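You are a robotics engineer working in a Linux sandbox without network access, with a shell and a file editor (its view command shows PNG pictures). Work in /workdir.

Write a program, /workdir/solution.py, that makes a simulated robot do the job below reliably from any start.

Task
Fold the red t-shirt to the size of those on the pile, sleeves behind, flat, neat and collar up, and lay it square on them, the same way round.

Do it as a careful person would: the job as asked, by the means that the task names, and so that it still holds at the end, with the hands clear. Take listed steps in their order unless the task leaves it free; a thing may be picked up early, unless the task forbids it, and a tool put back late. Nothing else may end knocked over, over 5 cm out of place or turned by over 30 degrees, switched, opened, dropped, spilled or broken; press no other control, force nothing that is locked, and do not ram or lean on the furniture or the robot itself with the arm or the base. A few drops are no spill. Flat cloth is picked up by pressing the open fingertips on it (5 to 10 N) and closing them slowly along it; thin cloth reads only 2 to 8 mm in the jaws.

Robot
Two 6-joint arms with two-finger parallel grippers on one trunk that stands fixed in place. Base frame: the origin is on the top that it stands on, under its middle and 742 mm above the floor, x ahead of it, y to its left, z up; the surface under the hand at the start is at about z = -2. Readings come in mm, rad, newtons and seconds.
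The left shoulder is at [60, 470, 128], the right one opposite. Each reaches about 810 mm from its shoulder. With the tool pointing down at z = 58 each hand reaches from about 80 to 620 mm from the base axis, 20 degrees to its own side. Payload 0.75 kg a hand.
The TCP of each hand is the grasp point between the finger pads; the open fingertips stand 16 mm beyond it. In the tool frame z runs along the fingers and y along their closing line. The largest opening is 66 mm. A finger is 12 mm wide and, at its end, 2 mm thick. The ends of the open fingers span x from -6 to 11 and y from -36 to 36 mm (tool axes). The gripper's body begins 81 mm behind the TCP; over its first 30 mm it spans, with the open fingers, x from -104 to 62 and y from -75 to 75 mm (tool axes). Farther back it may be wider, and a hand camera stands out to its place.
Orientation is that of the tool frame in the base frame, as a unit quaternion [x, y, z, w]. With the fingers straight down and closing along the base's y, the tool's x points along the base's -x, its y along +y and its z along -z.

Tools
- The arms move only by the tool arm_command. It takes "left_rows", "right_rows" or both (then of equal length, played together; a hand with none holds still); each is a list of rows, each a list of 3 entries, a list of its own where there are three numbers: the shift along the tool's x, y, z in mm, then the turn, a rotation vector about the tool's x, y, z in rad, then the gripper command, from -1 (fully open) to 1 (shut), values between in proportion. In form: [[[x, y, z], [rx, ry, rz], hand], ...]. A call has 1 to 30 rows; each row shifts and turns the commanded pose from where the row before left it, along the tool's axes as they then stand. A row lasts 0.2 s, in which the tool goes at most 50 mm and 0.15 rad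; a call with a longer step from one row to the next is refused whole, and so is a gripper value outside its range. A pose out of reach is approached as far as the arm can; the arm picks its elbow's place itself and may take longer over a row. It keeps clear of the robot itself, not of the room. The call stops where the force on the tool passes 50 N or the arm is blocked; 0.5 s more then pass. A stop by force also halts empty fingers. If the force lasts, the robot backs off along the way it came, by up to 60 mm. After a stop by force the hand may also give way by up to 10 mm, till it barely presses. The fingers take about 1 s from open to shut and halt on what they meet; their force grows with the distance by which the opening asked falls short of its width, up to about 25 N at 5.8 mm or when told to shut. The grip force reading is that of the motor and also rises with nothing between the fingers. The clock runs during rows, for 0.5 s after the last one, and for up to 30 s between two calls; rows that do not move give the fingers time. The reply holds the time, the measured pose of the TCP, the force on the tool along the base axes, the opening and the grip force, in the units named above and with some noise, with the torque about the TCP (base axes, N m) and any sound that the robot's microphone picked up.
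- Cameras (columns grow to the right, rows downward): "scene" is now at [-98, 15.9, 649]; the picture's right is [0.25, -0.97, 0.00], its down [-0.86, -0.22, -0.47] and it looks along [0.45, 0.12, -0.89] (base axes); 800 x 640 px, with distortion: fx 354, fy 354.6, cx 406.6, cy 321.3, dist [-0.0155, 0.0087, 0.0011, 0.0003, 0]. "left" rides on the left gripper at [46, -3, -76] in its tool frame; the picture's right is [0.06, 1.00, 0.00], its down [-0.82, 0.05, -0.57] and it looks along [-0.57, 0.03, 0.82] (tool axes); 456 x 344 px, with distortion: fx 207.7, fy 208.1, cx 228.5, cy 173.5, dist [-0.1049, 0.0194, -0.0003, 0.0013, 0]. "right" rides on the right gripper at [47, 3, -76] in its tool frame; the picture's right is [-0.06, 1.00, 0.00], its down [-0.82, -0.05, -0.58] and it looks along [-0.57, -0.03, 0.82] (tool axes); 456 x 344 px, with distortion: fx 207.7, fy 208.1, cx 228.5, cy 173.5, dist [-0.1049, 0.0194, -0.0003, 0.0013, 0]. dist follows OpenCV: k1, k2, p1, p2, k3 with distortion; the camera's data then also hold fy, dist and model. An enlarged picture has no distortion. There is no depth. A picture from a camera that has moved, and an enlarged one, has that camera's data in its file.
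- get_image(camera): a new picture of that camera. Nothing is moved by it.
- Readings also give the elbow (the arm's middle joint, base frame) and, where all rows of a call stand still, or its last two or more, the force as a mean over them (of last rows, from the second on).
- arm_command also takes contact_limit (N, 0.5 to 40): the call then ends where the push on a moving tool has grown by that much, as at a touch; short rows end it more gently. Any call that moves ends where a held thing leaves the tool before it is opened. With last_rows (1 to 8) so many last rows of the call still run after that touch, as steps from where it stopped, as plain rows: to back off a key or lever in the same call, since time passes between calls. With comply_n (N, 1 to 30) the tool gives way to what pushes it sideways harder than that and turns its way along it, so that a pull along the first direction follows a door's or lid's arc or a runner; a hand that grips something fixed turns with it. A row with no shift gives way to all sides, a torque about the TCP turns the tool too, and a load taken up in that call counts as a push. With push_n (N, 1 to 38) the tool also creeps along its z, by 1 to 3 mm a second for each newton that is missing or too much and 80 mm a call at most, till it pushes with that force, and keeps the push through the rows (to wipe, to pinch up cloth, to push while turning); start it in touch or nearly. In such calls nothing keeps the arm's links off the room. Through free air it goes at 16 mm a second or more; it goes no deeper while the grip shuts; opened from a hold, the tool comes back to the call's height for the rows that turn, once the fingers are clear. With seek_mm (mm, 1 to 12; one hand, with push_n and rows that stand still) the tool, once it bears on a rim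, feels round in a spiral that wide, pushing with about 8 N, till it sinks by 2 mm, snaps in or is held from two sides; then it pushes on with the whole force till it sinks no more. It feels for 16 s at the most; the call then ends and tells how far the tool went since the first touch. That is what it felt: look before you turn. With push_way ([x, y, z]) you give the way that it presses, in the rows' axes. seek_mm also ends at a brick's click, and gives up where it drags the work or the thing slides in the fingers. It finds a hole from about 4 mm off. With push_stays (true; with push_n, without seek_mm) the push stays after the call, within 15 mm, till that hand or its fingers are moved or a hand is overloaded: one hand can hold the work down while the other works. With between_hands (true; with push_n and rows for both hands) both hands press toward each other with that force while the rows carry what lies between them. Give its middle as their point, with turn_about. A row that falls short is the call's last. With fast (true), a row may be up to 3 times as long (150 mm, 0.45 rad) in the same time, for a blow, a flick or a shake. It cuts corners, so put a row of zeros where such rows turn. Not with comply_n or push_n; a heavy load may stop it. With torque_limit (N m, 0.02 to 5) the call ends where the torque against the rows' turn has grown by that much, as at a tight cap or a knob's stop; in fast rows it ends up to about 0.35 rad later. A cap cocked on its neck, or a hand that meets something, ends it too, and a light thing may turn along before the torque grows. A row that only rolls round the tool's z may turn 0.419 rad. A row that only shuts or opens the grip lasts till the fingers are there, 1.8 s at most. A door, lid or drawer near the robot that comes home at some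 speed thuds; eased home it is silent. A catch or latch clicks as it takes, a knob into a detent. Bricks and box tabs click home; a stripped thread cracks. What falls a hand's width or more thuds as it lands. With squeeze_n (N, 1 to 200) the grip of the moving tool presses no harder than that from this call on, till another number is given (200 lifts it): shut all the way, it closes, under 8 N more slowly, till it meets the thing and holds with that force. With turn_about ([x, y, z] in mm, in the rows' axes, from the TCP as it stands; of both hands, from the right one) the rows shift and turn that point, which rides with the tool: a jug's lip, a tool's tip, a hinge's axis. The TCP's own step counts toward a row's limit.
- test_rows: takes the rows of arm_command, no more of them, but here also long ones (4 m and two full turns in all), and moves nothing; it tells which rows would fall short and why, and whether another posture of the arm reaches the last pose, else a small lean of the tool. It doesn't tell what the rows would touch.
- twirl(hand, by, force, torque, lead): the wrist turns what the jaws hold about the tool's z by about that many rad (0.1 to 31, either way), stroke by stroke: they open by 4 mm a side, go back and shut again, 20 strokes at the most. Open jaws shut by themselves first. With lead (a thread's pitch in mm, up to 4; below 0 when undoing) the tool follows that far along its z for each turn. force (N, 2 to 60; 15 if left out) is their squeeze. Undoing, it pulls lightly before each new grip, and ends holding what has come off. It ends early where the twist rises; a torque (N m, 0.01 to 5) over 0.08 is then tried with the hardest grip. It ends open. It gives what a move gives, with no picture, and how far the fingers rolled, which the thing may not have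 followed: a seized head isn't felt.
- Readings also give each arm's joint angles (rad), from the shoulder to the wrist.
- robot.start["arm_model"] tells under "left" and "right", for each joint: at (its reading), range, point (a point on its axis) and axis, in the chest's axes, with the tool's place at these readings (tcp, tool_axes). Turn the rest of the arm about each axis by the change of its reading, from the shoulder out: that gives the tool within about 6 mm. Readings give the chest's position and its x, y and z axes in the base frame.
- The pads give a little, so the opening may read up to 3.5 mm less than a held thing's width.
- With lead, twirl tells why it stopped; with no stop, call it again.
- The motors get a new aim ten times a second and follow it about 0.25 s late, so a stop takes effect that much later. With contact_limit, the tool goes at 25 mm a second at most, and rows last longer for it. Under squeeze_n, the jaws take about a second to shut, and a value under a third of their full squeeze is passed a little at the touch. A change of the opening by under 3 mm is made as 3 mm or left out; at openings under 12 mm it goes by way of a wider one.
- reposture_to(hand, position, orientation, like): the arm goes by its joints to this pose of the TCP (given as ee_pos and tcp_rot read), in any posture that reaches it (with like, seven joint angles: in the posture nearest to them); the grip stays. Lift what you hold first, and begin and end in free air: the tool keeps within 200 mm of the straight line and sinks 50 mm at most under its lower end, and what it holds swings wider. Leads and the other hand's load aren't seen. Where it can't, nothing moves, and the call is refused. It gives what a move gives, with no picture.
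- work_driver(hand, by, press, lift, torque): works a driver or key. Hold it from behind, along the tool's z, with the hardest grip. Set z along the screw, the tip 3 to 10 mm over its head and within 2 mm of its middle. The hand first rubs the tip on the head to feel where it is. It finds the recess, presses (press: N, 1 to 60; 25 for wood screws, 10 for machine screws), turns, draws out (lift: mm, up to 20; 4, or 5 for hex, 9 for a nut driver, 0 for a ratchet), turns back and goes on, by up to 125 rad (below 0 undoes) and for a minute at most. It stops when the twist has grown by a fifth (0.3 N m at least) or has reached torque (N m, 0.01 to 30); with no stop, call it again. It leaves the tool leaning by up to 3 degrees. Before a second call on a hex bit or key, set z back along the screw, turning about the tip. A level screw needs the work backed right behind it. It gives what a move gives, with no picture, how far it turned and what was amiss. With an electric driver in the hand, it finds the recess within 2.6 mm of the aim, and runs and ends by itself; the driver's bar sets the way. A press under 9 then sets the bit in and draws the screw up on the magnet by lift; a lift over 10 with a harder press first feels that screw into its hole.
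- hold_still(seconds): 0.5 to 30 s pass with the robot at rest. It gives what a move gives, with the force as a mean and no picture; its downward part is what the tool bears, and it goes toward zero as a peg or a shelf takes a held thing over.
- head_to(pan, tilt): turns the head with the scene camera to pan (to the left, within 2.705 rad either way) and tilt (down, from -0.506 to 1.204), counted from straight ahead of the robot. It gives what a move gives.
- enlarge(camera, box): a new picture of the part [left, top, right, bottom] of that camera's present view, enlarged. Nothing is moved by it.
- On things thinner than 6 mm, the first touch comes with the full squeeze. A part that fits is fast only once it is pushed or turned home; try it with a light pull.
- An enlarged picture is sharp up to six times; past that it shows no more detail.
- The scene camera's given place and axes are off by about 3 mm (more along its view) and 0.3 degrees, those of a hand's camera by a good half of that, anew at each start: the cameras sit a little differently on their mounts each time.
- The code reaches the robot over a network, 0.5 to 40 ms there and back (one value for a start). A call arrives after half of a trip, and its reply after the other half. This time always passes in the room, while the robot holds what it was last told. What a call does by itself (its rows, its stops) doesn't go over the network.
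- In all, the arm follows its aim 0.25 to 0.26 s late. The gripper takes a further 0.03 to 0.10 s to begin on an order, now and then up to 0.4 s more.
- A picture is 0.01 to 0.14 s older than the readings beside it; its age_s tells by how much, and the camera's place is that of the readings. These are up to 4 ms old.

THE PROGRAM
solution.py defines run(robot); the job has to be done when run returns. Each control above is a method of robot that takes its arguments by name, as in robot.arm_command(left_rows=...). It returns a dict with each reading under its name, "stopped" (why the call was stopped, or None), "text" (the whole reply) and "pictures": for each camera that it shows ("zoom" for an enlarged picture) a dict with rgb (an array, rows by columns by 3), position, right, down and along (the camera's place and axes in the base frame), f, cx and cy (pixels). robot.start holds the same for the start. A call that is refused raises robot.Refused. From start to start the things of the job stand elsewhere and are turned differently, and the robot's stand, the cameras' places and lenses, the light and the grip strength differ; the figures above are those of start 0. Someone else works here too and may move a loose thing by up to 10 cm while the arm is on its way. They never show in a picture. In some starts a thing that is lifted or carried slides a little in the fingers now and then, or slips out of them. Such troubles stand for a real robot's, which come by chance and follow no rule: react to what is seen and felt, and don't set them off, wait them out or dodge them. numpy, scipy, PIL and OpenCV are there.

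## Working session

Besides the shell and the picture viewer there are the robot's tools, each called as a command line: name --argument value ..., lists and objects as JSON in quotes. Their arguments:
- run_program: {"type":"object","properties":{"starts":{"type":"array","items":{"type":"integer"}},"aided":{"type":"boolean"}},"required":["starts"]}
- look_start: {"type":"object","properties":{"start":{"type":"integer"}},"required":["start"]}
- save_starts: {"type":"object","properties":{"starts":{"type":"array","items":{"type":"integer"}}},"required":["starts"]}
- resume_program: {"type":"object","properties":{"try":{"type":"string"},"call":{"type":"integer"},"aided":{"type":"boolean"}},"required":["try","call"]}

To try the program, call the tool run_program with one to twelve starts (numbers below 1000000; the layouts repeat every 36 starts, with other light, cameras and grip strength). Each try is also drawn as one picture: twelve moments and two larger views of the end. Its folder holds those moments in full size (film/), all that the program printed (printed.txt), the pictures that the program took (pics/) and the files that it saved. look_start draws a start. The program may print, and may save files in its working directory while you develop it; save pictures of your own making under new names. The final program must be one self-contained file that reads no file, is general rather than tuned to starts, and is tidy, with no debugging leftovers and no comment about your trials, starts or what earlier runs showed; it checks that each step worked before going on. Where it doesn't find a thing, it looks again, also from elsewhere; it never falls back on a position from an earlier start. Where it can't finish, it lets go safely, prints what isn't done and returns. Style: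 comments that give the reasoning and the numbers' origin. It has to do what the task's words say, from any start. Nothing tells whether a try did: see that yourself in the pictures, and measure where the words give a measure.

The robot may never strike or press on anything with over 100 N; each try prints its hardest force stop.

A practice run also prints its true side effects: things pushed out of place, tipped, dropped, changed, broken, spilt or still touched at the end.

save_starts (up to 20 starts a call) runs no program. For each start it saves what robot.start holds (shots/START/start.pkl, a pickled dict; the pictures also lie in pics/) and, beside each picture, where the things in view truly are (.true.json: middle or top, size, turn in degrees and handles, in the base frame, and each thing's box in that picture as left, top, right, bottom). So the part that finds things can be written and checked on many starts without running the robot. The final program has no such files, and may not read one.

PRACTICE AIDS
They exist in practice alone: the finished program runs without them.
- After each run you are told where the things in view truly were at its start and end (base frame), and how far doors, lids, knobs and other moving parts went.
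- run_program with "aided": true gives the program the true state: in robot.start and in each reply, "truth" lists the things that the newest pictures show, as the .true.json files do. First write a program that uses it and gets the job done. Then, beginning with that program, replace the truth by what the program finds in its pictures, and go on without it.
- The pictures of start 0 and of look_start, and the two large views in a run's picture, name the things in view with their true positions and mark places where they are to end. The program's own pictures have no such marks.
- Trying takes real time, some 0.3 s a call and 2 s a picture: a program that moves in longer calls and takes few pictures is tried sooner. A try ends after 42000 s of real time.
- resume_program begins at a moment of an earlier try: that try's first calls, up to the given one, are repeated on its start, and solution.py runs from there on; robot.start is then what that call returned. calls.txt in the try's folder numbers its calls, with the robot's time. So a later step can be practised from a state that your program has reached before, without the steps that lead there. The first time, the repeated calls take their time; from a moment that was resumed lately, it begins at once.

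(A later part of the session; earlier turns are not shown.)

```bash
cd /workdir && ls && cat mk.sh && cat exp/e1.py && wc -l src/*.py && cat src/a_base.py
```

```text
__pycache__
dev
exp
mk.sh
pics
runs
shots
solution.py
src
start0
v
#!/bin/bash
# mk.sh [exp file] : dev build ; mk.sh final : clean build
cd /workdir
if [ "$1" = final ]; then cat src/[a-y]_*.py > solution.py; else cat src/[a-y]_*.py src/z_dev.py $1 > solution.py; fi
python3 -m py_compile solution.py && wc -l solution.py
Job.hem_carry = [135, 155, 180][START % 3]
  240 src/a_base.py
   86 src/b_see.py
  202 src/c_arms.py
  487 src/d_job.py
   86 src/z_dev.py
 1101 total
"""Fold the red t-shirt and lay it on the pile.

The shirt is opened by lifting it at two corners and laying it down again, till
it lies flat, face down, collar toward the robot. Sides and sleeves are folded
onto its back and the hem up to the collar. The packet is then lifted by its
fold and turned over onto the pile, which brings the collar on top.

Lengths are in mm, angles in rad. A place on the table is a complex number
x + iy, a direction is one of length 1, and multiplying by it turns.
"""
from collections import namedtuple
from itertools import combinations, product
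import re

import cv2
import numpy as np
from scipy.ndimage import gaussian_filter1d, maximum_filter1d
from scipy.spatial import cKDTree
from scipy.spatial.transform import Rotation

HANDS = ("left", "right")
SIDE = {"left": 1, "right": -1}

# The robot, from its description and its arm model.
SHOULDER = {"left": 60 + 470j, "right": 60 - 470j}
SHOULDER_Z = 128
UPPER_ARM, FOREARM = 306, 300
TCP_TO_TIP, WRIST_TO_TIP = 16, 216
WRIST_REACH = 592           # keeps the elbow 0.4 rad from straight
WRIST_BEND = 2.1            # the joint ends at 2.2
FULL_OPENING = 66
# Middles of balls of about 30 mm radius that cover the gripper's body (tool axes, from the tips).
BODY = np.array([(0, -50, -120), (0, 0, -120), (0, 50, -120), (35, 0, -105),
                 (-45, 0, -130), (-80, 0, -130), (0, 0, -175), (0, 0, -220)])

# The robot stands on the work top, so that is within about 1 cm of z = 0. This is near
# enough for the cameras; the fingers find the top by touch each time.
TABLE_Z = -4
PILE_HEIGHT = 36            # two folded shirts
TUB_HEIGHT = 70

# Half the outline of the flat shirt: along its axis from the collar + i * across.
# Collar tip, shoulder, upper and lower end of the cuff, armpit, hem corner.
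HALF_SHIRT = np.array([51j, 8 + 60j, 105 + 243j, 187 + 198j, 172 + 158j, 430 + 157j])
CUFF, HEM = HALF_SHIRT[2], HALF_SHIRT[5]
NECK = 9 + 0j
SHIRT_AREA = 142000


class Failed(Exception):
    """A step did not work."""


# ------------------------------------------------------------------ geometry

def unit(z):
    return z / np.maximum(np.abs(z), 1e-9)


def dot(a, b):
    return (a * np.conj(b)).real


def turn(angle):
    return np.exp(1j * angle)


def xy(places):
    return np.stack([np.real(places), np.imag(places)], axis=-1)


def xyz(places, z):
    return np.stack(np.broadcast_arrays(np.real(places), np.imag(places), z), axis=-1).astype(float)


def resample(line, spacing):
    """Evenly spaced points along a polyline."""
    line = np.asarray(line, complex)
    run = np.r_[0, np.cumsum(np.abs(np.diff(line)))]
    return np.interp(np.arange(0, run[-1], spacing), run, line)


def mirrored(half, spacing):
    """Points all round the shape of which `half` is the left half."""
    return resample(np.r_[half, np.conj(half)[::-1], half[0]], spacing)


def grid(low, high, spacing):
    """Points filling the rectangle between two corners."""
    return np.add.outer(np.arange(low.real, high.real + 1, spacing),
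                        1j * np.arange(low.imag, high.imag + 1, spacing))


class Frame(namedtuple("Frame", "origin axis")):
    """A thing's own coordinates on the table. The length of `axis` is its scale."""

    def at(self, own):
        return self.origin + self.axis * own

    def own(self, place):
        return (place - self.origin) / self.axis

    @property
    def ahead(self):
        return unit(self.axis)


class Outline:
    """A closed outline on the table: anticlockwise points with their outward normals."""

    SPACING = 2

    def __init__(self, ring, height):
        self.height = height
        self.area = (np.conj(ring) * np.roll(ring, -1)).imag.sum() / 2
        if self.area < 0:
            ring, self.area = ring[::-1], -self.area
        ring = gaussian_filter1d(ring, 1.5, mode="wrap")
        self.points = resample(np.r_[ring, ring[0]], self.SPACING)
        self.normals = -1j * unit(np.roll(self.points, -2) - np.roll(self.points, 2))
        self.tree = cKDTree(xy(self.points))

    def distance(self, places):
        return self.tree.query(xy(places))[0]

    def covers(self, places):
        nearest = self.tree.query(xy(places))[1]
        return dot(places - self.points[nearest], self.normals[nearest]) < 0

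    def farthest(self, direction):
        return self.points[np.argmax(dot(self.points, direction))]

    def edge(self, near, direction, half_width=6):
        """Where the line through `near` leaves the shape going along `direction`."""
        own = (self.points - near) / direction
        hits = own.real[(np.abs(own.imag) < half_width) & (dot(self.normals, direction) > 0)]
        if not len(hits):
            raise Failed("the shirt's edge is not where it should be")
        closest = hits[np.argmin(np.abs(hits))]
        return near + direction * hits[np.abs(hits - closest) < 15].mean()

    def corners(self, leg=30):
        """(place, outward direction, bend) of each corner that points outward."""
        steps = leg // self.SPACING
        before = unit(self.points - np.roll(self.points, steps))
        after = unit(np.roll(self.points, -steps) - self.points)
        bend = np.angle(after / before)
        peaks = (bend == maximum_filter1d(bend, steps + 1, mode="wrap")) & (bend > 0.5)
        return [(self.points[i], unit(before[i] - after[i]), bend[i]) for i in np.flatnonzero(peaks)]

    def fit(self, shape, frame, weights=1.0, spread=(15, 0.1, 0.04)):
        """Shift, turn and scale `frame` a little, so that `shape`, given in it, lies on the outline.

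        `spread` is how much of each is to be expected. Points without a partner count less and less.
        """
        stiffness = np.diag(1 / np.array([spread[0], *spread]) ** 2)
        weights = np.broadcast_to(weights, shape.shape)
        weights = 2 * weights / weights.sum()       # as telling as eight points good to 2 mm
        change, fitted = np.zeros(4), frame
        for doubt in (30, 20, 20, 12, 12, 8, 8, 6, 6, 6):
            places = fitted.at(shape)
            gap, partner = self.tree.query(xy(places))
            normal, arm = self.normals[partner], places - fitted.origin
            slope = np.c_[normal.real, normal.imag, dot(1j * arm, normal), dot(arm, normal)]
            pull = slope.T * weights / (1 + (gap / doubt) ** 2) ** 2
            miss = dot(places - self.points[partner], normal)
            change -= np.linalg.solve(pull @ slope + stiffness, pull @ miss + stiffness @ change)
            fitted = Frame(frame.origin + complex(*change[:2]), frame.axis * np.exp(change[3] + 1j * change[2]))
        return fitted


# ------------------------------------------------------------------ pictures

class Picture:
    """A camera's picture, sorted into the colours of the things."""

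    def __init__(self, data):
        self.position = np.array(data["position"], float)
        self.axes = np.array([data["right"], data["down"], data["along"]], float)
        self.lens = np.array([[data["f"], 0, data["cx"]], [0, data.get("fy", data["f"]), data["cy"]], [0, 0, 1]])
        self.distortion = np.array(data.get("dist", np.zeros(5)), float)

        # The pale top is taken for white, which cancels the light's and the camera's colour cast.
        rgb = cv2.GaussianBlur(np.asarray(data["rgb"], np.float32), (0, 0), 0.8) + 4
        top, bottom = rgb.max(axis=2), rgb.min(axis=2)
        pale = (bottom > 0.6 * np.percentile(bottom, 97)) & (np.abs(np.log(rgb[..., 0] / rgb[..., 1])) < 0.25)
        white = np.median(rgb[pale], axis=0) if pale.mean() > 0.02 else np.full(3, top.max())
        r, g, b = cv2.split(rgb / white.astype(np.float32))
        self.light = (r + g + b) / 3
        self.black = np.maximum(r, g) < 0.42
        self.red = (r > 1.18 * g + 0.1) & (r > 1.2 * b)
        self.yellow = (g > 1.6 * b) & (r > 0.85 * g) & (g > 0.55) & ~self.red
        self.green = (g > 1.17 * r) & (g > 1.08 * b) & (g > 0.2)
        self.blue = (b > 1.15 * r + 0.15) & (b > g)
        self.black &= ~self.red

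    def pixels(self, points):
        seen = (np.reshape(points, (-1, 3)) - self.position) @ self.axes.T
        found = cv2.projectPoints(seen, np.zeros(3), np.zeros(3), self.lens, self.distortion)[0]
        return found.reshape(np.shape(points)[:-1] + (2,))

    def places(self, pixels, height):
        """Where the pixels' rays meet the level `height` above the table."""
        flat = cv2.undistortPoints(np.asarray(pixels, float).reshape(-1, 1, 2), self.lens, self.distortion)[:, 0]
        rays = np.c_[flat, np.ones(len(flat))] @ self.axes
        reach = (TABLE_Z + height - self.position[2]) / np.minimum(rays[:, 2], -1e-3)
        return complex(*self.position[:2]) + reach * (rays[:, 0] + 1j * rays[:, 1])

    def sample(self, layer, places, height):
        """The values of `layer` at places in the room; zero outside the picture."""
        column, row = np.moveaxis(np.rint(self.pixels(xyz(places, TABLE_Z + height))).astype(int), -1, 0)
        inside = (row >= 0) & (row < layer.shape[0]) & (column >= 0) & (column < layer.shape[1])
        return layer[row * inside, column * inside] * inside

    @staticmethod
    def borders(mask):
        mask = cv2.morphologyEx(mask.astype(np.uint8), cv2.MORPH_OPEN, np.ones((3, 3)))
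        mask = cv2.morphologyEx(mask, cv2.MORPH_CLOSE, np.ones((3, 3)))
        rings = cv2.findContours(mask, cv2.RETR_EXTERNAL, cv2.CHAIN_APPROX_NONE)[0]
        return [ring[:, 0] for ring in rings if len(ring) > 60]

    def outline(self, mask, height):
        """The largest garment-sized patch of `mask` within the arms' reach, or None."""
        rings = [self.places(ring, height) for ring in self.borders(mask)]
        found = [Outline(ring, height) for ring in rings
                 if -100 < ring.mean().real < 620 and abs(ring.mean().imag) < 640
                 and np.abs(ring - ring.mean()).max() < 450]
        return max((o for o in found if o.area > 100 ** 2), key=lambda o: o.area, default=None)

    def shirt(self, height):
        return self.outline(self.red | self.yellow, height)

    def shirt_edge(self, height):
        """Places on the shirt's true edge: not where a finger or the picture's frame cuts it off."""
        hidden = cv2.morphologyEx(self.black.astype(np.uint8), cv2.MORPH_OPEN, np.ones((3, 3)))
        hidden[:len(hidden) // 3] = 0       # the fingers don't reach into the top third: that is shadow
        hidden[[0, -1]] = hidden[:, [0, -1]] = 1
        hidden = cv2.dilate(hidden, np.ones((11, 11)))
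        edge = [p for ring in self.borders(self.red | self.yellow) for p in ring if not hidden[p[1], p[0]]]
        return self.places(edge, height) if edge else np.zeros(0, complex)
```

```bash
cd /workdir && cat src/b_see.py src/c_arms.py
```

```text
# ------------------------------------------------------------------ recognising things

def find_hem(outline):
    """The shirt's frame, if its hem lies open: a straight edge of the right width between square sides."""
    if outline.area < 0.55 * SHIRT_AREA:
        return None
    corner = 1j * HEM.imag
    shape = resample([corner - 110, corner, -corner, -corner - 110], 6)
    band = grid(-110 - 240j, 60 + 240j, 6)
    wanted = (band.real < 0) & (np.abs(band.imag) < HEM.imag)
    best, best_overlap = None, 0.89
    for (a, _, _), (b, _, _) in combinations(outline.corners(), 2):
        if 220 < abs(a - b) < 350:
            axis = 1j * unit(a - b)
            axis *= 1 if dot(axis, a - outline.points.mean()) > 0 else -1
            hem = outline.fit(shape, Frame((a + b) / 2, axis), spread=(30, 0.2, 0.005))
            covered = outline.covers(hem.at(band))
            overlap = (covered & wanted).sum() / (covered | wanted).sum()
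            if overlap > best_overlap and 0.93 < abs(hem.axis) < 1.07:
                best, best_overlap = Frame(hem.at(-HEM.real), hem.axis), overlap
    return best


def fit_flat(outline, guess):
    """The shirt's frame if all of its body lies spread out, else None. Sleeves may be rumpled."""
    shape = mirrored(np.r_[NECK, HALF_SHIRT], 6)
    shoulders = (shape.real < 60) & (np.abs(shape.imag) < 115)
    trunk = shape.real > 215
    shirt = outline.fit(shape[shoulders | trunk], guess)
    near = outline.distance(shirt.at(shape)) < 14
    across = shirt.own(outline.points).imag
    spread_out = near[shoulders].mean() > 0.9 and near[trunk].mean() > 0.93 and abs(shirt.axis) > 0.92
    return shirt if spread_out and min(across.max(), -across.min()) > 190 else None


def find_collar(outline, guess):
    """The shirt's frame, moved to where its collar now lies."""
    shape = mirrored(np.r_[NECK, HALF_SHIRT], 3)
    shape = shape[(shape.real < 60) & (np.abs(shape.imag) < 72)]
    return Frame(outline.fit(shape, guess).origin, guess.axis)


class Box(namedtuple("Box", "frame length width")):
    """A folded shirt: its frame lies in its middle and points along its length."""

    def filled(self, margin=0):
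        corner = complex(self.length / 2 + margin, self.width / 2 + margin)
        return self.frame.at(grid(-corner, corner, 10)).ravel()


def fit_box(outline, about):
    """The rectangle whose sides the outline follows, lengthwise within 45 degrees of `about`."""
    # Raised to the fourth power, the directions of all four sides agree.
    sides = unit(np.roll(outline.points, 20) - outline.points) / about
    axis = about * turn(np.angle(np.sum(sides ** 4)) / 4)
    ends = [np.percentile(dot(outline.points, way)[dot(outline.normals, way) > 0.7], 70)
            for way in axis * np.array([1, -1, 1j, -1j])]
    middle = axis * complex(ends[0] - ends[1], ends[2] - ends[3]) / 2
    return Box(Frame(middle, axis), ends[0] + ends[1], ends[2] + ends[3])


def find_pile(picture):
    """The top shirt of the pile, with its frame pointing to its collar, or None."""
    outline = picture.outline(picture.green, PILE_HEIGHT - 10)
    if outline is None:
        return None
    box = fit_box(outline, 1)
    if box.width > box.length:
        box = fit_box(outline, 1j * box.frame.axis)
    # The collar's band and shadow make one end's middle much less even than the other's.
    band = grid(box.length / 2 - 75 - 20j, box.length / 2 - 22 + 20j, 2)
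    contrast = [picture.sample(picture.light, box.frame.at(end * band), PILE_HEIGHT).mean(axis=1).std()
                for end in (1, -1)]
    axis = box.frame.axis * (1 if contrast[0] > contrast[1] else -1)
    return box._replace(frame=Frame(box.frame.origin, axis))


def find_tub(picture):
    """Places covered by the tub. Only under it is there blue both at table and at rim height."""
    places = grid(100 - 700j, 760 + 760j, 10)
    covered = picture.sample(picture.blue, places, 0) & picture.sample(picture.blue, places, TUB_HEIGHT)
    covered = cv2.morphologyEx(covered.astype(np.uint8), cv2.MORPH_CLOSE, np.ones((5, 5)))
    covered = cv2.morphologyEx(covered, cv2.MORPH_OPEN, np.ones((5, 5)))
    return places[cv2.dilate(covered, np.ones((5, 5))) > 0]     # the rim is wider than the foot


# ------------------------------------------------------------------ poses of the hands

def orientation(facing, lean=0j):
    """Fingers down, the tool's -x along `facing`; then the fingertips lean toward `lean`, by its length."""
    upright = np.array([[-facing.real, -facing.imag, 0], [-facing.imag, facing.real, 0], [0, 0, -1]])
    return Rotation.from_rotvec([lean.imag, -lean.real, 0]).as_matrix() @ upright


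class Pose(namedtuple("Pose", "place z rot opening")):
    """Where the fingertips are, how the tool is turned and how far it is open."""

    def moved(self, by=0, up=0, **changes):
        return self._replace(place=self.place + by, z=self.z + up, **changes)

    def point(self, in_tool):
        return xyz(self.place, self.z) + np.asarray(in_tool) @ self.rot.T

    @property
    def facing(self):
        return unit(complex(self.rot[1, 1] - self.rot[0, 0], -self.rot[1, 0] - self.rot[0, 1]))

    @property
    def lean(self):
        return np.arccos(np.clip(-self.rot[2, 2], -1, 1))


def reachable(hand, pose):
    wrist = pose.point((0, 0, -WRIST_TO_TIP)) - xyz(SHOULDER[hand], SHOULDER_Z)
    span, out = np.linalg.norm(wrist), complex(*wrist[:2])
    if not (150 < span < WRIST_REACH and abs(out) > 70):
        return False
    at_wrist = np.arccos((FOREARM ** 2 + span ** 2 - UPPER_ARM ** 2) / (2 * FOREARM * span))
    rise = np.arctan2(wrist[2], abs(out)) - at_wrist
    forearm = xyz(unit(out) * np.cos(rise), np.sin(rise))
    return forearm @ pose.rot[:, 2] > np.cos(WRIST_BEND)


def carrying(hand, place, z, facing, opening=0, lean=0j):
    """The pose at a place; it leans farther away from the shoulder only if the reach asks for that."""
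    away = unit(place - SHOULDER[hand])
    for more in np.arange(0, 1.7 - abs(lean), 0.05):
        pose = Pose(place, z, orientation(facing, lean + more * away), opening)
        if reachable(hand, pose):
            return pose
    if abs(lean) > 0.05:
        return carrying(hand, place, z, facing, opening, 0.6 * lean)
    raise Failed(f"the {hand} hand does not reach far enough")


def apart(poses):
    left, right = (pose.point(BODY) for pose in poses)
    return np.linalg.norm(left[:, None] - right, axis=2).min() > 90


def carrying_both(places, z, facings):
    """Poses for the left and the right hand side by side, their bodies leaning apart as far as they must."""
    inward = unit(places[1] - places[0])
    for lean in np.arange(0, 1.3, 0.1):
        poses = [carrying(hand, place, z, facing, 0, lean * inward * SIDE[hand])
                 for hand, place, facing in zip(HANDS, places, facings)]
        if apart(poses):
            return poses
    raise Failed("the hands would meet")


def withdrawn(hand, pose, distance):
    """The pose drawn back along the fingers, and toward the shoulder as far as the reach asks for."""
    x, y, z = -distance * pose.rot[:, 2]
    poses = [pose.moved(complex(x, y) + inward * unit(SHOULDER[hand] - pose.place), max(z, distance / 2))
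             for inward in range(0, 100, 10)]
    return next((pose for pose in poses if reachable(hand, pose)), poses[0])


# A pinch on the cloth's edge: one finger on the cloth and one, `outward` of it, on the table, so that
# all layers come between them. `slack` is how far the closing line may be turned from `outward`.
Grip = namedtuple("Grip", "place outward opening slack")


def pinching(hand, grip):
    """(cost, pose) for each way to make a pinch. Both fingertips stay level, so that both bear."""
    away = unit(grip.place - SHOULDER[hand])
    ways = []
    for twist, lean in product(np.linspace(-1, 1, 7) * grip.slack, np.arange(0, 1.01, 0.05)):
        facing = 1j * grip.outward * turn(twist)
        facing *= 1 if dot(facing, away) > 0 else -1
        # The fingers' ends span x from -6 to 11; leaning, they bear on the corner at 11.
        bearing = 2.5 + 6 * min(1, lean / 0.3)
        pose = Pose(grip.place + bearing * facing, TABLE_Z, orientation(facing, lean * facing), grip.opening)
        body = pose.point(BODY)
        clear = np.hypot(body[:, 0] + 15, body[:, 1]).min() > 75 and body[:, 0].max() < FAR_LIMIT - 30
        if clear and reachable(hand, pose) and reachable(hand, pose.moved(up=45)):
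            ways.append((lean + 0.7 * abs(twist), pose))
    return ways


def plan_pinch(grips):
    """The most upright poses for one or two pinches that keep the hands apart, or None."""
    ways = product(*(pinching(hand, grip) for hand, grip in grips.items()))
    for way in sorted(ways, key=lambda way: sum(cost ** 2 for cost, _ in way)):
        poses = [pose for _, pose in way]
        if len(poses) == 1 or apart(poses):
            return dict(zip(grips, poses))
    return None


# ------------------------------------------------------------------ moving

class Arms:
    """Turns way points into rows. Rows count from the commanded pose, so that is kept here as `aim`."""

    def __init__(self, robot):
        self.robot = robot
        self.readings = robot.hold_still(seconds=0.5)
        self.aim = {hand: self.read(hand) for hand in HANDS}

    def read(self, hand):
        rot = Rotation.from_quat(self.readings[hand + "_tcp_rot"]).as_matrix()
        x, y, z = np.array(self.readings[hand + "_ee_pos"]) + TCP_TO_TIP * rot[:, 2]
        return Pose(complex(x, y), z, rot, min(self.readings[hand + "_opening"], FULL_OPENING))

    def holds(self, hand):
        """Empty jaws read 0; one ply of the shirt reads about 1 mm."""
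        return self.aim[hand].opening == 0 and self.read(hand).opening > 0.6

    def move(self, ways, step=46, **options):
        """Go through each hand's list of poses, both hands in step. Returns the hand that touched, if any."""
        tracks = {hand: [self.aim[hand]] for hand in ways}
        legs = list(zip(*ways.values()))
        for goals, stride in zip(legs, np.broadcast_to(step, len(legs))):
            starts = [track[-1] for track in tracks.values()]
            turns = [Rotation.from_matrix(a.rot.T @ b.rot).as_rotvec() for a, b in zip(starts, goals)]
            longest = max(np.hypot(abs(b.place - a.place), b.z - a.z) for a, b in zip(starts, goals))
            count = int(np.ceil(max(1, longest / stride, np.linalg.norm(turns, axis=1).max() / 0.147)))
            for track, a, b, spin in zip(tracks.values(), starts, goals, turns):
                track += [Pose(a.place + part * (b.place - a.place), a.z + part * (b.z - a.z),
                               a.rot @ Rotation.from_rotvec(part * spin).as_matrix(), b.opening)
                          for part in np.arange(1, count + 1) / count]
        for first in range(0, len(next(iter(tracks.values()))) - 1, 30):
            touched = self.play({hand: track[first:first + 31] for hand, track in tracks.items()}, options)
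            if touched:
                return touched
        return None

    def play(self, tracks, options):
        rows = {hand + "_rows": [self.row(a, b) for a, b in zip(track, track[1:])] for hand, track in tracks.items()}
        self.readings = self.robot.arm_command(**rows, **options)
        stopped = self.readings["stopped"] or ""
        touch = re.search(r"row (\d+) \((\w+) hand\).*as much as was asked", stopped)
        for hand, track in tracks.items():
            if touch:       # the command now lies on that row's line, as far as the tool got
                a, b = track[int(touch[1]) - 1], track[int(touch[1])]
                line = xyz(b.place - a.place, b.z - a.z)
                got = xyz(self.read(hand).place - b.place, self.read(hand).z - b.z) @ line / max(line @ line, 1e-6)
                self.aim[hand] = b.moved(got * (b.place - a.place), got * (b.z - a.z))
            elif stopped:
                self.aim[hand] = self.read(hand)._replace(opening=track[1].opening)
            else:
                self.aim[hand] = track[-1]
        if stopped and not touch:
            raise Failed(stopped)
        return touch[2] if touch else None

    @staticmethod
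    def row(a, b):
        tcp = (0, 0, -TCP_TO_TIP)
        return [(a.rot.T @ (b.point(tcp) - a.point(tcp))).tolist(),
                Rotation.from_matrix(a.rot.T @ b.rot).as_rotvec().tolist(),
                float(np.clip(1 - 2 * b.opening / FULL_OPENING, -1, 1))]

    def approach(self, poses):
        """Bring the empty hands to poses over the table, from above, rolling the wrists the way they can go."""
        ways = {}
        for hand, goal in poses.items():
            now, above = self.aim[hand], withdrawn(hand, goal, 75)
            roll = np.mean([np.angle(pose.facing / (pose.place - SHOULDER[hand])) for pose in (now, above)])
            place = (now.place + above.place) / 2
            facing = unit(place - SHOULDER[hand]) * turn(roll)
            ways[hand] = [carrying(hand, place, max(now.z, above.z), facing, goal.opening), above, goal]
        self.move(ways)

    def touch_down(self, hands, surface=TABLE_Z):
        """Lower the hands till they touch. Joint friction also sets off the stop, so high ones don't count."""
        hands = list(hands)
        for _ in range(10):
            touched = self.move({hand: [self.aim[hand]._replace(z=surface - 20)] for hand in hands},
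                                step=5, contact_limit=5)
            if touched and self.read(touched).z < surface + 14 + 11 * np.sin(self.aim[touched].lean):
                hands.remove(touched)
            if not touched or not hands:
                return
        raise Failed("something is in the way of the fingers")

    def pressed(self, hand):
        """The aim that makes a touching hand press with 5 to 10 N.

        The soft arm gives with the square of its reach, and a little outward too.
        """
        out = self.aim[hand].place - SHOULDER[hand]
        depth = 2.5 + 1.1 * (abs(out) / 200) ** 2
        return self.aim[hand].moved(-0.4 * depth * unit(out))._replace(z=self.read(hand).z - depth)
```

```bash
cd /workdir && sed -n 1,420p src/d_job.py
```

```text
# ------------------------------------------------------------------ room on the table

FAR_LIMIT = 615             # the room's wall may stand just beyond this x
ROBOT_FEET = np.concatenate([grid(-50 - 50j, 50 + 50j, 10).ravel(),         # the camera's mast
                             grid(-100 + 360j, 170 + 600j, 10).ravel(),     # the arms' base plates
                             grid(-100 - 600j, 170 - 360j, 10).ravel()])


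def crowding(obstacles, places, margin=25):
    """How badly `places` come within `margin` of the obstacles (a cKDTree)."""
    gap = obstacles.query(xy(places), distance_upper_bound=margin)[0]
    return np.sum((1 - np.minimum(gap, margin) / margin) ** 2)


def choose_workplace(obstacles):
    """Where to lay the flat shirt: clear of everything, with the hem in easy reach of both hands."""
    shape = mirrored(HALF_SHIRT, 10)

    def cost(frame):
        stretch = max(abs(frame.at(HEM.real + 50j * SIDE[hand]) - SHOULDER[hand]) for hand in HANDS)
        too_far = max(0, frame.at(shape).real.max() + 85 - FAR_LIMIT)
        return (30 * crowding(obstacles, frame.at(shape), 30) + max(stretch, 640) + 2 * too_far
                + 60 * abs(np.angle(frame.axis)))

    return min((Frame(origin, turn(angle)) for origin in grid(70 + 110j, 100 + 240j, 10).ravel()
                for angle in np.arange(-0.35, 0.06, 0.05)), key=cost)


def choose_landing(obstacles, span):
    """Where to end a lay of the half-open shirt: the frame between two hands `span` apart."""
    shape = mirrored(np.array([35 + 1j * (span / 2 + 45), -50 + 1j * (span / 2 + 45), -130 + 200j, -320 + 170j]), 10)

    def cost(frame):
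        return (30 * crowding(obstacles, frame.at(shape), 35) + abs(frame.origin.real - 480)
                + 0.3 * abs(frame.origin.imag - 60) + 150 * abs(np.angle(frame.axis)))

    return min((Frame(origin, turn(angle)) for origin in grid(420 - 40j, 500 + 200j, 10).ravel()
                for angle in np.arange(-0.3, 0.31, 0.1)), key=cost)


# ------------------------------------------------------------------ the job

GAZES = [(0.15, 0.95), (-0.35, 0.95), (0.6, 0.95), (0.0, 1.2)]      # the first takes in the whole top
HANG_Z = 470                # the shirt, 430 long, hangs free from here
MOST_LAYS = 10


class Job:
    def __init__(self, robot):
        self.robot = robot
        self.arms = Arms(robot)
        self.gaze = None
        self.laid_at = []       # where the hands last let go of the hanging shirt

    # ---- looking

    def picture(self, camera):
        return Picture(self.robot.get_image(camera=camera)["pictures"][camera])

    def close_up(self, overview, places, height):
        pixels = overview.pixels(xyz(places, TABLE_Z + height))
        size = overview.red.shape[::-1]
        box = np.r_[np.maximum(pixels.min(axis=0) - 20, 0), np.minimum(pixels.max(axis=0) + 20, size)]
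        return Picture(self.robot.enlarge(camera="scene", box=box.astype(int).tolist())["pictures"]["zoom"])

    def search(self, name, find):
        """Look round till `find` finds its thing in a picture. Returns both."""
        for gaze in GAZES:
            if gaze != self.gaze:
                self.robot.head_to(pan=gaze[0], tilt=gaze[1])
                self.gaze = gaze
            picture = self.picture("scene")
            found = find(picture)
            if found is not None:
                return picture, found
        raise Failed(f"{name} is nowhere to be seen")

    def see_shirt(self, height=3):
        """The shirt's outline, taking its edge to lie `height` above the table, and the picture it is from."""
        overview, rough = self.search("the red t-shirt", lambda picture: picture.shirt(height))
        picture = self.close_up(overview, rough.points, height)
        return picture.shirt(height) or rough, picture

    def see_pile(self):
        overview, rough = self.search("the pile", find_pile)
        return find_pile(self.close_up(overview, rough.filled(30), PILE_HEIGHT)) or rough

    def survey(self):
        """Note what stands on the table."""
        self.park()
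        picture, pile = self.search("the pile", find_pile)
        self.obstacles = cKDTree(xy(np.r_[pile.filled(12), find_tub(picture), ROBOT_FEET]))

    def park(self, hands=HANDS, aside=470):
        """Take the hands out of the camera's view of the table."""
        ways = {}
        for hand in hands:
            now, place = self.arms.aim[hand], complex(250, SIDE[hand] * aside)
            ways[hand] = [carrying(hand, place, 230, easy_facing(hand, place, now.facing), now.opening)]
        self.arms.move(ways)

    # ---- pinching

    def sight(self, hand, grip, outline, floor):
        """How far the grip's place lies, for this hand, from where the scene camera saw it; None if unseen.

        The hand's readings and the scene camera are each up to 1 cm off, but the hand's own camera
        is true to its fingers. So the edge that it sees is matched to the outline.
        """
        edge = self.picture(hand).shirt_edge(floor - TABLE_Z + outline.height) - grip.place
        edge = np.unique(np.round(edge[np.abs(edge) < 100] / 2) * 2)
        weights = np.exp(-(np.abs(edge) / 55) ** 2)
        if weights.sum() < 8:
            return None
        match = outline.fit(edge, Frame(grip.place, 1), weights, spread=(12, 0.05, 0.04))
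        agreeing = np.average(outline.distance(match.at(edge)) < 6 + outline.height / 3, weights=weights)
        return match.own(grip.place) if agreeing > 0.5 and abs(match.own(grip.place)) < 35 else None

    def pinch(self, grips, outline):
        """Pinch the shirt's edge with one hand or both."""
        arms, poses = self.arms, plan_pinch(grips)
        if poses is None:
            raise Failed("the shirt's edge is out of reach")
        hover = 27 + outline.height
        arms.approach({hand: pose.moved(up=hover) for hand, pose in poses.items()})
        shifts = {hand: self.sight(hand, grip, outline, TABLE_Z) for hand, grip in grips.items()}
        if None in shifts.values():
            raise Failed("the shirt no longer lies as it was seen")
        empty = list(grips)
        for deeper in (0, 4, 8):
            goals = {hand: poses[hand].moved(shifts[hand] - deeper * grips[hand].outward, hover - 10,
                                             opening=grips[hand].opening + 2 * deeper) for hand in empty}
            arms.move({hand: [goal] for hand, goal in goals.items()})
            arms.touch_down(empty)
            arms.move({hand: [arms.pressed(hand).moved(up=-deeper / 3)] for hand in empty})
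            self.correct({hand: goal.place - shifts[hand] for hand, goal in goals.items()}, grips, outline, shifts)
            arms.move({hand: [arms.aim[hand].moved(opening=0)] for hand in empty}, squeeze_n=24)
            empty = [hand for hand in empty if not arms.holds(hand)]
            if not empty:
                return shifts
            arms.move({hand: [goals[hand].moved(opening=0), goals[hand]] for hand in empty})
        raise Failed("the fingers did not get hold of the cloth")

    def correct(self, wanted, grips, outline, shifts):
        """With the fingertips down their height is certain: look again, and set them down anew if they are off."""
        arms = self.arms
        for _ in range(2):
            ways = {}
            for hand, place in wanted.items():
                now, aim = arms.read(hand), arms.aim[hand]
                shift = self.sight(hand, grips[hand], outline, now.z - 11 * np.sin(now.lean) - outline.height / 3)
                shifts[hand] = shifts[hand] if shift is None else shift
                error = place + shifts[hand] - now.place
                own = error / grips[hand].outward
                if abs(own.real) > 4 or abs(own.imag) > 6:
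                    lifted = aim._replace(z=now.z + 20 + outline.height)
                    ways[hand] = [lifted, lifted.moved(error), aim.moved(error)]
            if not ways:
                return
            arms.move(ways, step=[46, 10, 14])
            wanted = {hand: wanted[hand] for hand in ways}

    def release(self, hands, wipe=0, opening=26):
        """Open, stroke the pinched edge flat in the direction `wipe`, and draw back."""
        ways = {}
        for hand in hands:
            opened = self.arms.aim[hand].moved(opening=opening)
            ways[hand] = [opened, opened.moved(wipe), withdrawn(hand, opened.moved(wipe), 80)]
        self.arms.move(ways, step=[20, 14, 40])

    def let_go(self):
        """After a mishap: lower what is still held, trailing it so that it stays spread, and clear the hands."""
        arms = self.arms
        holding = [hand for hand in HANDS if arms.holds(hand)]
        empty = [hand for hand in HANDS if hand not in holding]
        if empty:
            self.release(empty)
            self.park(empty)
        if holding:
            middle = np.mean([arms.aim[hand].place for hand in holding])
            high = min(arms.aim[hand].z for hand in holding) > 150
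            shift = choose_landing(self.obstacles, 300).origin - 30 - middle if high else 0
            arms.move({hand: [carrying(hand, arms.aim[hand].place + part * shift, z,
                                       easy_facing(hand, arms.aim[hand].place + shift, arms.aim[hand].facing))
                              for part, z in ((0.4, arms.aim[hand].z), (1, TABLE_Z + 35))] for hand in holding})
            self.release(holding)
            self.park(holding)

    # ---- spreading the shirt out

    def spread(self):
        """Lift the shirt and lay it down till it lies flat and face down at the workplace. Returns its frame."""
        workplace = choose_workplace(self.obstacles)
        for _ in range(MOST_LAYS):
            outline, picture = self.see_shirt()
            hem = find_hem(outline)
            shirt = hem and fit_flat(outline, hem)
            if shirt and abs(shirt.origin - workplace.origin) < 60 and dot(shirt.ahead, workplace.ahead) > 0.97:
                return shirt
            # The edge by which the shirt was just held is straight too, whether it is the hem or not.
            just_held = hem and len(self.laid_at) and abs(hem.at(HEM.real) - np.mean(self.laid_at)) < 90
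            try:
                if hem and (outline.area > 0.85 * SHIRT_AREA or not just_held):
                    self.lay_by_hem(outline, hem, workplace)
                else:
                    self.lay_by_corners(picture.shirt(7) or outline)
            except Failed as trouble:
                print("Starting over:", trouble)
                self.let_go()
        raise Failed("the shirt would not lie flat")

    def lay_by_corners(self, outline):
        """Two corners far apart are mostly cuffs or hem corners; hanging from them, the shirt falls open."""
        def worth(pair):
            (a, _, bend_a), (b, _, bend_b) = pair
            again = len(self.laid_at) and all(np.abs(self.laid_at - corner).min() < 70 for corner in (a, b))
            return abs(a - b) + 40 * (min(bend_a, 1.6) + min(bend_b, 1.6)) - 300 * again

        free = [corner for corner in outline.corners() if not crowding(self.obstacles, corner[0], 12)]
        for pair in sorted(combinations(free, 2), key=worth, reverse=True):
            grips = share_out([Grip(place - 12 * out, out, 42, 0.7) for place, out, _ in pair])
            if plan_pinch(grips):
                break
        else:
            raise Failed("no two corners of the shirt are in reach")
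        self.pinch(grips, outline)
        hanger = Hanger(self.arms, choose_landing(self.obstacles, 400))
        above = Frame(250 + 1j * hanger.end.origin.imag, 1)
        hanger.lift(above)
        for _ in range(5):
            slack = self.slack()
            if slack < 4 or hanger.span >= 470:
                break
            hanger.span = min(hanger.span + min(slack, 110), 470)
            hanger.go([(above, HANG_Z)], step=25)
        hanger.lay(choose_landing(self.obstacles, hanger.span), 350, 16)
        self.laid_at = np.array([self.arms.aim[hand].place for hand in HANDS])
        self.release(HANDS, opening=36)
        self.park()

    def slack(self):
        """How much longer the sagging top edge of the hanging shirt is than the way between the hands."""
        left, right = (self.arms.read(hand) for hand in HANDS)
        span, parts, drops = abs(right.place - left.place), np.linspace(0.15, 0.85, 15), np.arange(0, 220, 3)
        picture = self.picture("scene")
        places = left.place + parts * (right.place - left.place)
        cloth = picture.sample(picture.red | picture.yellow, places[:, None], (left.z + right.z) / 2 - TABLE_Z - drops)
        sag = drops[cloth.argmax(axis=1)]
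        return np.sort(np.hypot(parts * span, sag) + np.hypot((1 - parts) * span, sag))[-2] - span

    def lay_by_hem(self, outline, hem, workplace):
        """Hanging from its hem corners the shirt is a plain sheet; laid away from the robot, it stays one."""
        grips = []
        for across in (1j * hem.ahead, -1j * hem.ahead):
            side = outline.edge(hem.at(HEM.real - 22) + HEM.imag * across, across)
            grips.append(Grip(outline.edge(side - 15 * across, hem.ahead) - 5 * hem.ahead, hem.ahead, 30, 0.45))
        self.pinch(share_out(grips), outline)
        # The hem comes to lie some 35 mm beyond the fingertips.
        end = Frame(workplace.at(HEM.real * abs(hem.axis) - 35), workplace.axis)
        hanger = Hanger(self.arms, end)
        hanger.span += 4
        hanger.lift(Frame(workplace.at(100), workplace.axis))
        hanger.lay(end, 420, 4)
        self.laid_at = np.array([self.arms.aim[hand].place for hand in HANDS])
        self.release(HANDS, wipe=14 * end.ahead, opening=32)
        self.park()

    # ---- folding

    def fold(self, hands, way, rise, end_height):
        """Carry what the hands hold over an arc by `way`. The cloth creases about half way."""
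        starts = [self.arms.aim[hand] for hand in hands]
        facings, poses = [start.facing for start in starts], []
        for angle in np.linspace(0, np.pi, 8)[1:]:
            part = (1 - np.cos(angle)) / 2
            places = [self.arms.read(hand).place + part * way for hand in hands]
            # Flatter than a half circle, so that the flap never pulls on the part that is to stay.
            z = TABLE_Z + rise * abs(way) * np.sin(angle) + 10 + part * (end_height - 10)
            poses.append(carrying_both(places, z, facings) if len(hands) == 2
                         else [carrying(hands[0], places[0], z, facings[0])])
        self.arms.move(dict(zip(hands, zip(*poses))), step=30)

    def fold_sides(self, shirt):
        """Fold both sides and sleeves onto the back, which leaves a strip as wide as the pile."""
        for hand in HANDS[::-1]:
            outline, _ = self.see_shirt()
            across = 1j * SIDE[hand] * shirt.ahead
            corner = outline.farthest(shirt.ahead + 0.8 * across)
            place = outline.edge(corner - 22 * shirt.ahead, across) - 5 * across
            self.pinch({hand: Grip(place, across, 30, 0.3)}, outline)
            self.fold([hand], -self.hem_carry * across - 4 * shirt.ahead, 0.3, 11)
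            self.release([hand])
            self.park([hand], 470 if hand == "left" else 300)
        for hand in HANDS[::-1]:
            outline, _ = self.see_shirt()
            shirt = find_collar(outline, shirt)
            across = 1j * SIDE[hand] * shirt.ahead
            outward = unit(across + 0.36 * shirt.ahead)
            corner = outline.farthest(across - 0.1 * shirt.ahead)
            place = outline.edge(corner + 14 * shirt.ahead, outward) - 5 * outward
            self.pinch({hand: Grip(place, outward, 30, 0.3)}, outline)
            carry = 2 * (dot(place - shirt.origin, across) - self.crease)
            self.fold([hand], -carry * across - 18 * shirt.ahead, 0.36, 18)
            self.release([hand])
            self.park([hand], 470 if hand == "left" else 300)
        return shirt

    hem_carry, crease = 150, 98

    def end_grips(self, outline, ahead, inset, bite, opening):
        """A grip for each hand near the two corners of the outline's end that lies `ahead`."""
        end = dot(outline.farthest(ahead), ahead)
        last = outline.points[dot(outline.points, ahead) > end - 50]
        grips = {}
        for hand in HANDS:
            across = 1j * SIDE[hand] * ahead
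            near = end * ahead + (dot(last, across).max() - inset) * across
            grips[hand] = Grip(outline.edge(near, ahead) - bite * ahead, ahead, opening, 0.4)
        return grips

    def fold_hem(self, shirt):
        """Fold the strip in half, hem to shoulders."""
        outline, _ = self.see_shirt(6)
        shirt = find_collar(outline, shirt)
        grips = self.end_grips(outline, shirt.ahead, 22, 6, 34)
        self.pinch(grips, outline)
        way = shirt.at(50) - np.mean([grip.place for grip in grips.values()])
        self.fold(HANDS, way, 0.36, 24)
        self.release(HANDS, wipe=-25 * shirt.ahead)
        self.park()
        return shirt

    # ---- putting it on the pile

    def stack(self, shirt):
        """Turn the packet over onto the pile. A pile beyond the left hand's reach is slid nearer and back."""
        home = pile = self.see_pile()
        outline, _ = self.see_shirt(16)
        for _ in range(4):
            if in_reach(pile, PILE_REACH + 15):
                break
            self.shove(pile, way_nearer(pile, outline))
            pile = self.see_pile()
        self.turn_onto(pile, shirt)
        top = self.see_top(pile)
        goal = top.frame.origin + home.frame.origin - pile.frame.origin
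        for _ in range(4):
            if abs(goal - top.frame.origin) < 25:
                break
            self.shove(top, goal - top.frame.origin)
            top = self.see_top(top)

    def see_top(self, below):
        return fit_box(self.see_shirt(PILE_HEIGHT + 16)[0], below.frame.axis)

    def turn_onto(self, pile, shirt):
        """Hang the packet from its fold, set its collar down at the pile's collar and lay it over backward."""
        outline, _ = self.see_shirt(16)
        shifts = self.pinch(self.end_grips(outline, shirt.ahead, 24, 12, 46), outline)
        frame = Frame(pile.frame.origin + np.mean(list(shifts.values())), pile.frame.axis)
        first, last = pile.length / 2 - 12, 22 - pile.length / 2
        hanger = Hanger(self.arms, Frame(frame.at(last), frame.axis))
        hanger.span += 4
        start, top = hanger.start, TABLE_Z + PILE_HEIGHT
        hanger.go([(Frame(start.at(-back), start.axis), z) for back, z in ((27, 95), (90, 215), (90, 290))], step=35)
        hanger.go([(Frame(frame.at(first), frame.axis), top + 250)], step=35)
        self.over_pile(hanger)
        parts = np.linspace(0, 1, 7)
        along = first + (last - first) * (parts + np.sin(parts * np.pi / 2)) / 2
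        height = top + 18 + 182 * (1 - parts + np.cos(parts * np.pi / 2)) / 2
        hanger.go([(Frame(frame.at(u), frame.axis), z) for u, z in zip(along, height)], step=25)
        self.release(HANDS, opening=36)
        self.park()

    def over_pile(self, hanger):
        pass

    def shove(self, box, way):
        """Slide the pile by `way`: open fingertips push its foot, in line with its middle."""
        hand, pose, way, part = plan_push(box, way)
        if not part:
            raise Failed("the pile is out of reach")
        self.arms.approach({hand: pose})
        self.arms.touch_down([hand])
        low = self.arms.aim[hand]._replace(z=max(self.arms.read(hand).z, TABLE_Z) + 6)
        back = low.moved(part * way - 25 * unit(way), 10)
        self.arms.move({hand: [low, low.moved(part * way), back, withdrawn(hand, back, 140)]}, step=[20, 20, 30, 46])
        self.park([hand], 600)


def plan_push(box, way):
    """(hand, first pose, the fingertips' way, the part of it in reach) for sliding a box by `way`.

    The hand leans, so that only its tips touch, at the foot of the pile and clear of the upper shirts.
    """
    side = max((1, -1, 1j, -1j), key=lambda side: dot(side * box.frame.axis, way))
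    inward, gap = side * box.frame.axis, 32
    slant = unit(way) / dot(unit(way), inward)
    start = box.frame.origin - ((box.length if side.real else box.width) / 2 + gap) * slant
    way += (gap + 10) * slant       # the soft pile gives by about 1 cm before it slides
    parts, plans = np.linspace(0, 1, 11), []
    for lean, hand in product((0.55, 0.3), HANDS[::-1]):
        roll = np.abs(np.angle(inward / (start + parts * way - 120 * inward - SHOULDER[hand]))).max()
        pose = Pose(start, TABLE_Z + 30, orientation(inward if roll < 2.5 else -inward, lean * inward), FULL_OPENING)
        within = np.cumprod([reachable(hand, pose.moved(part * way)) for part in parts])
        plans.append((hand, pose, way, (parts * within).max()))
    return max(plans, key=lambda plan: plan[3])


PILE_REACH = 735            # from the left shoulder, with the hand leaning by 45 degrees


def in_reach(pile, reach):
    return abs(pile.frame.at(pile.length / 2 - 12 + 65j) - SHOULDER["left"]) < reach


def way_nearer(pile, packet):
    """The shortest slide, about square to one of its sides, that brings the pile into both hands' reach."""
```

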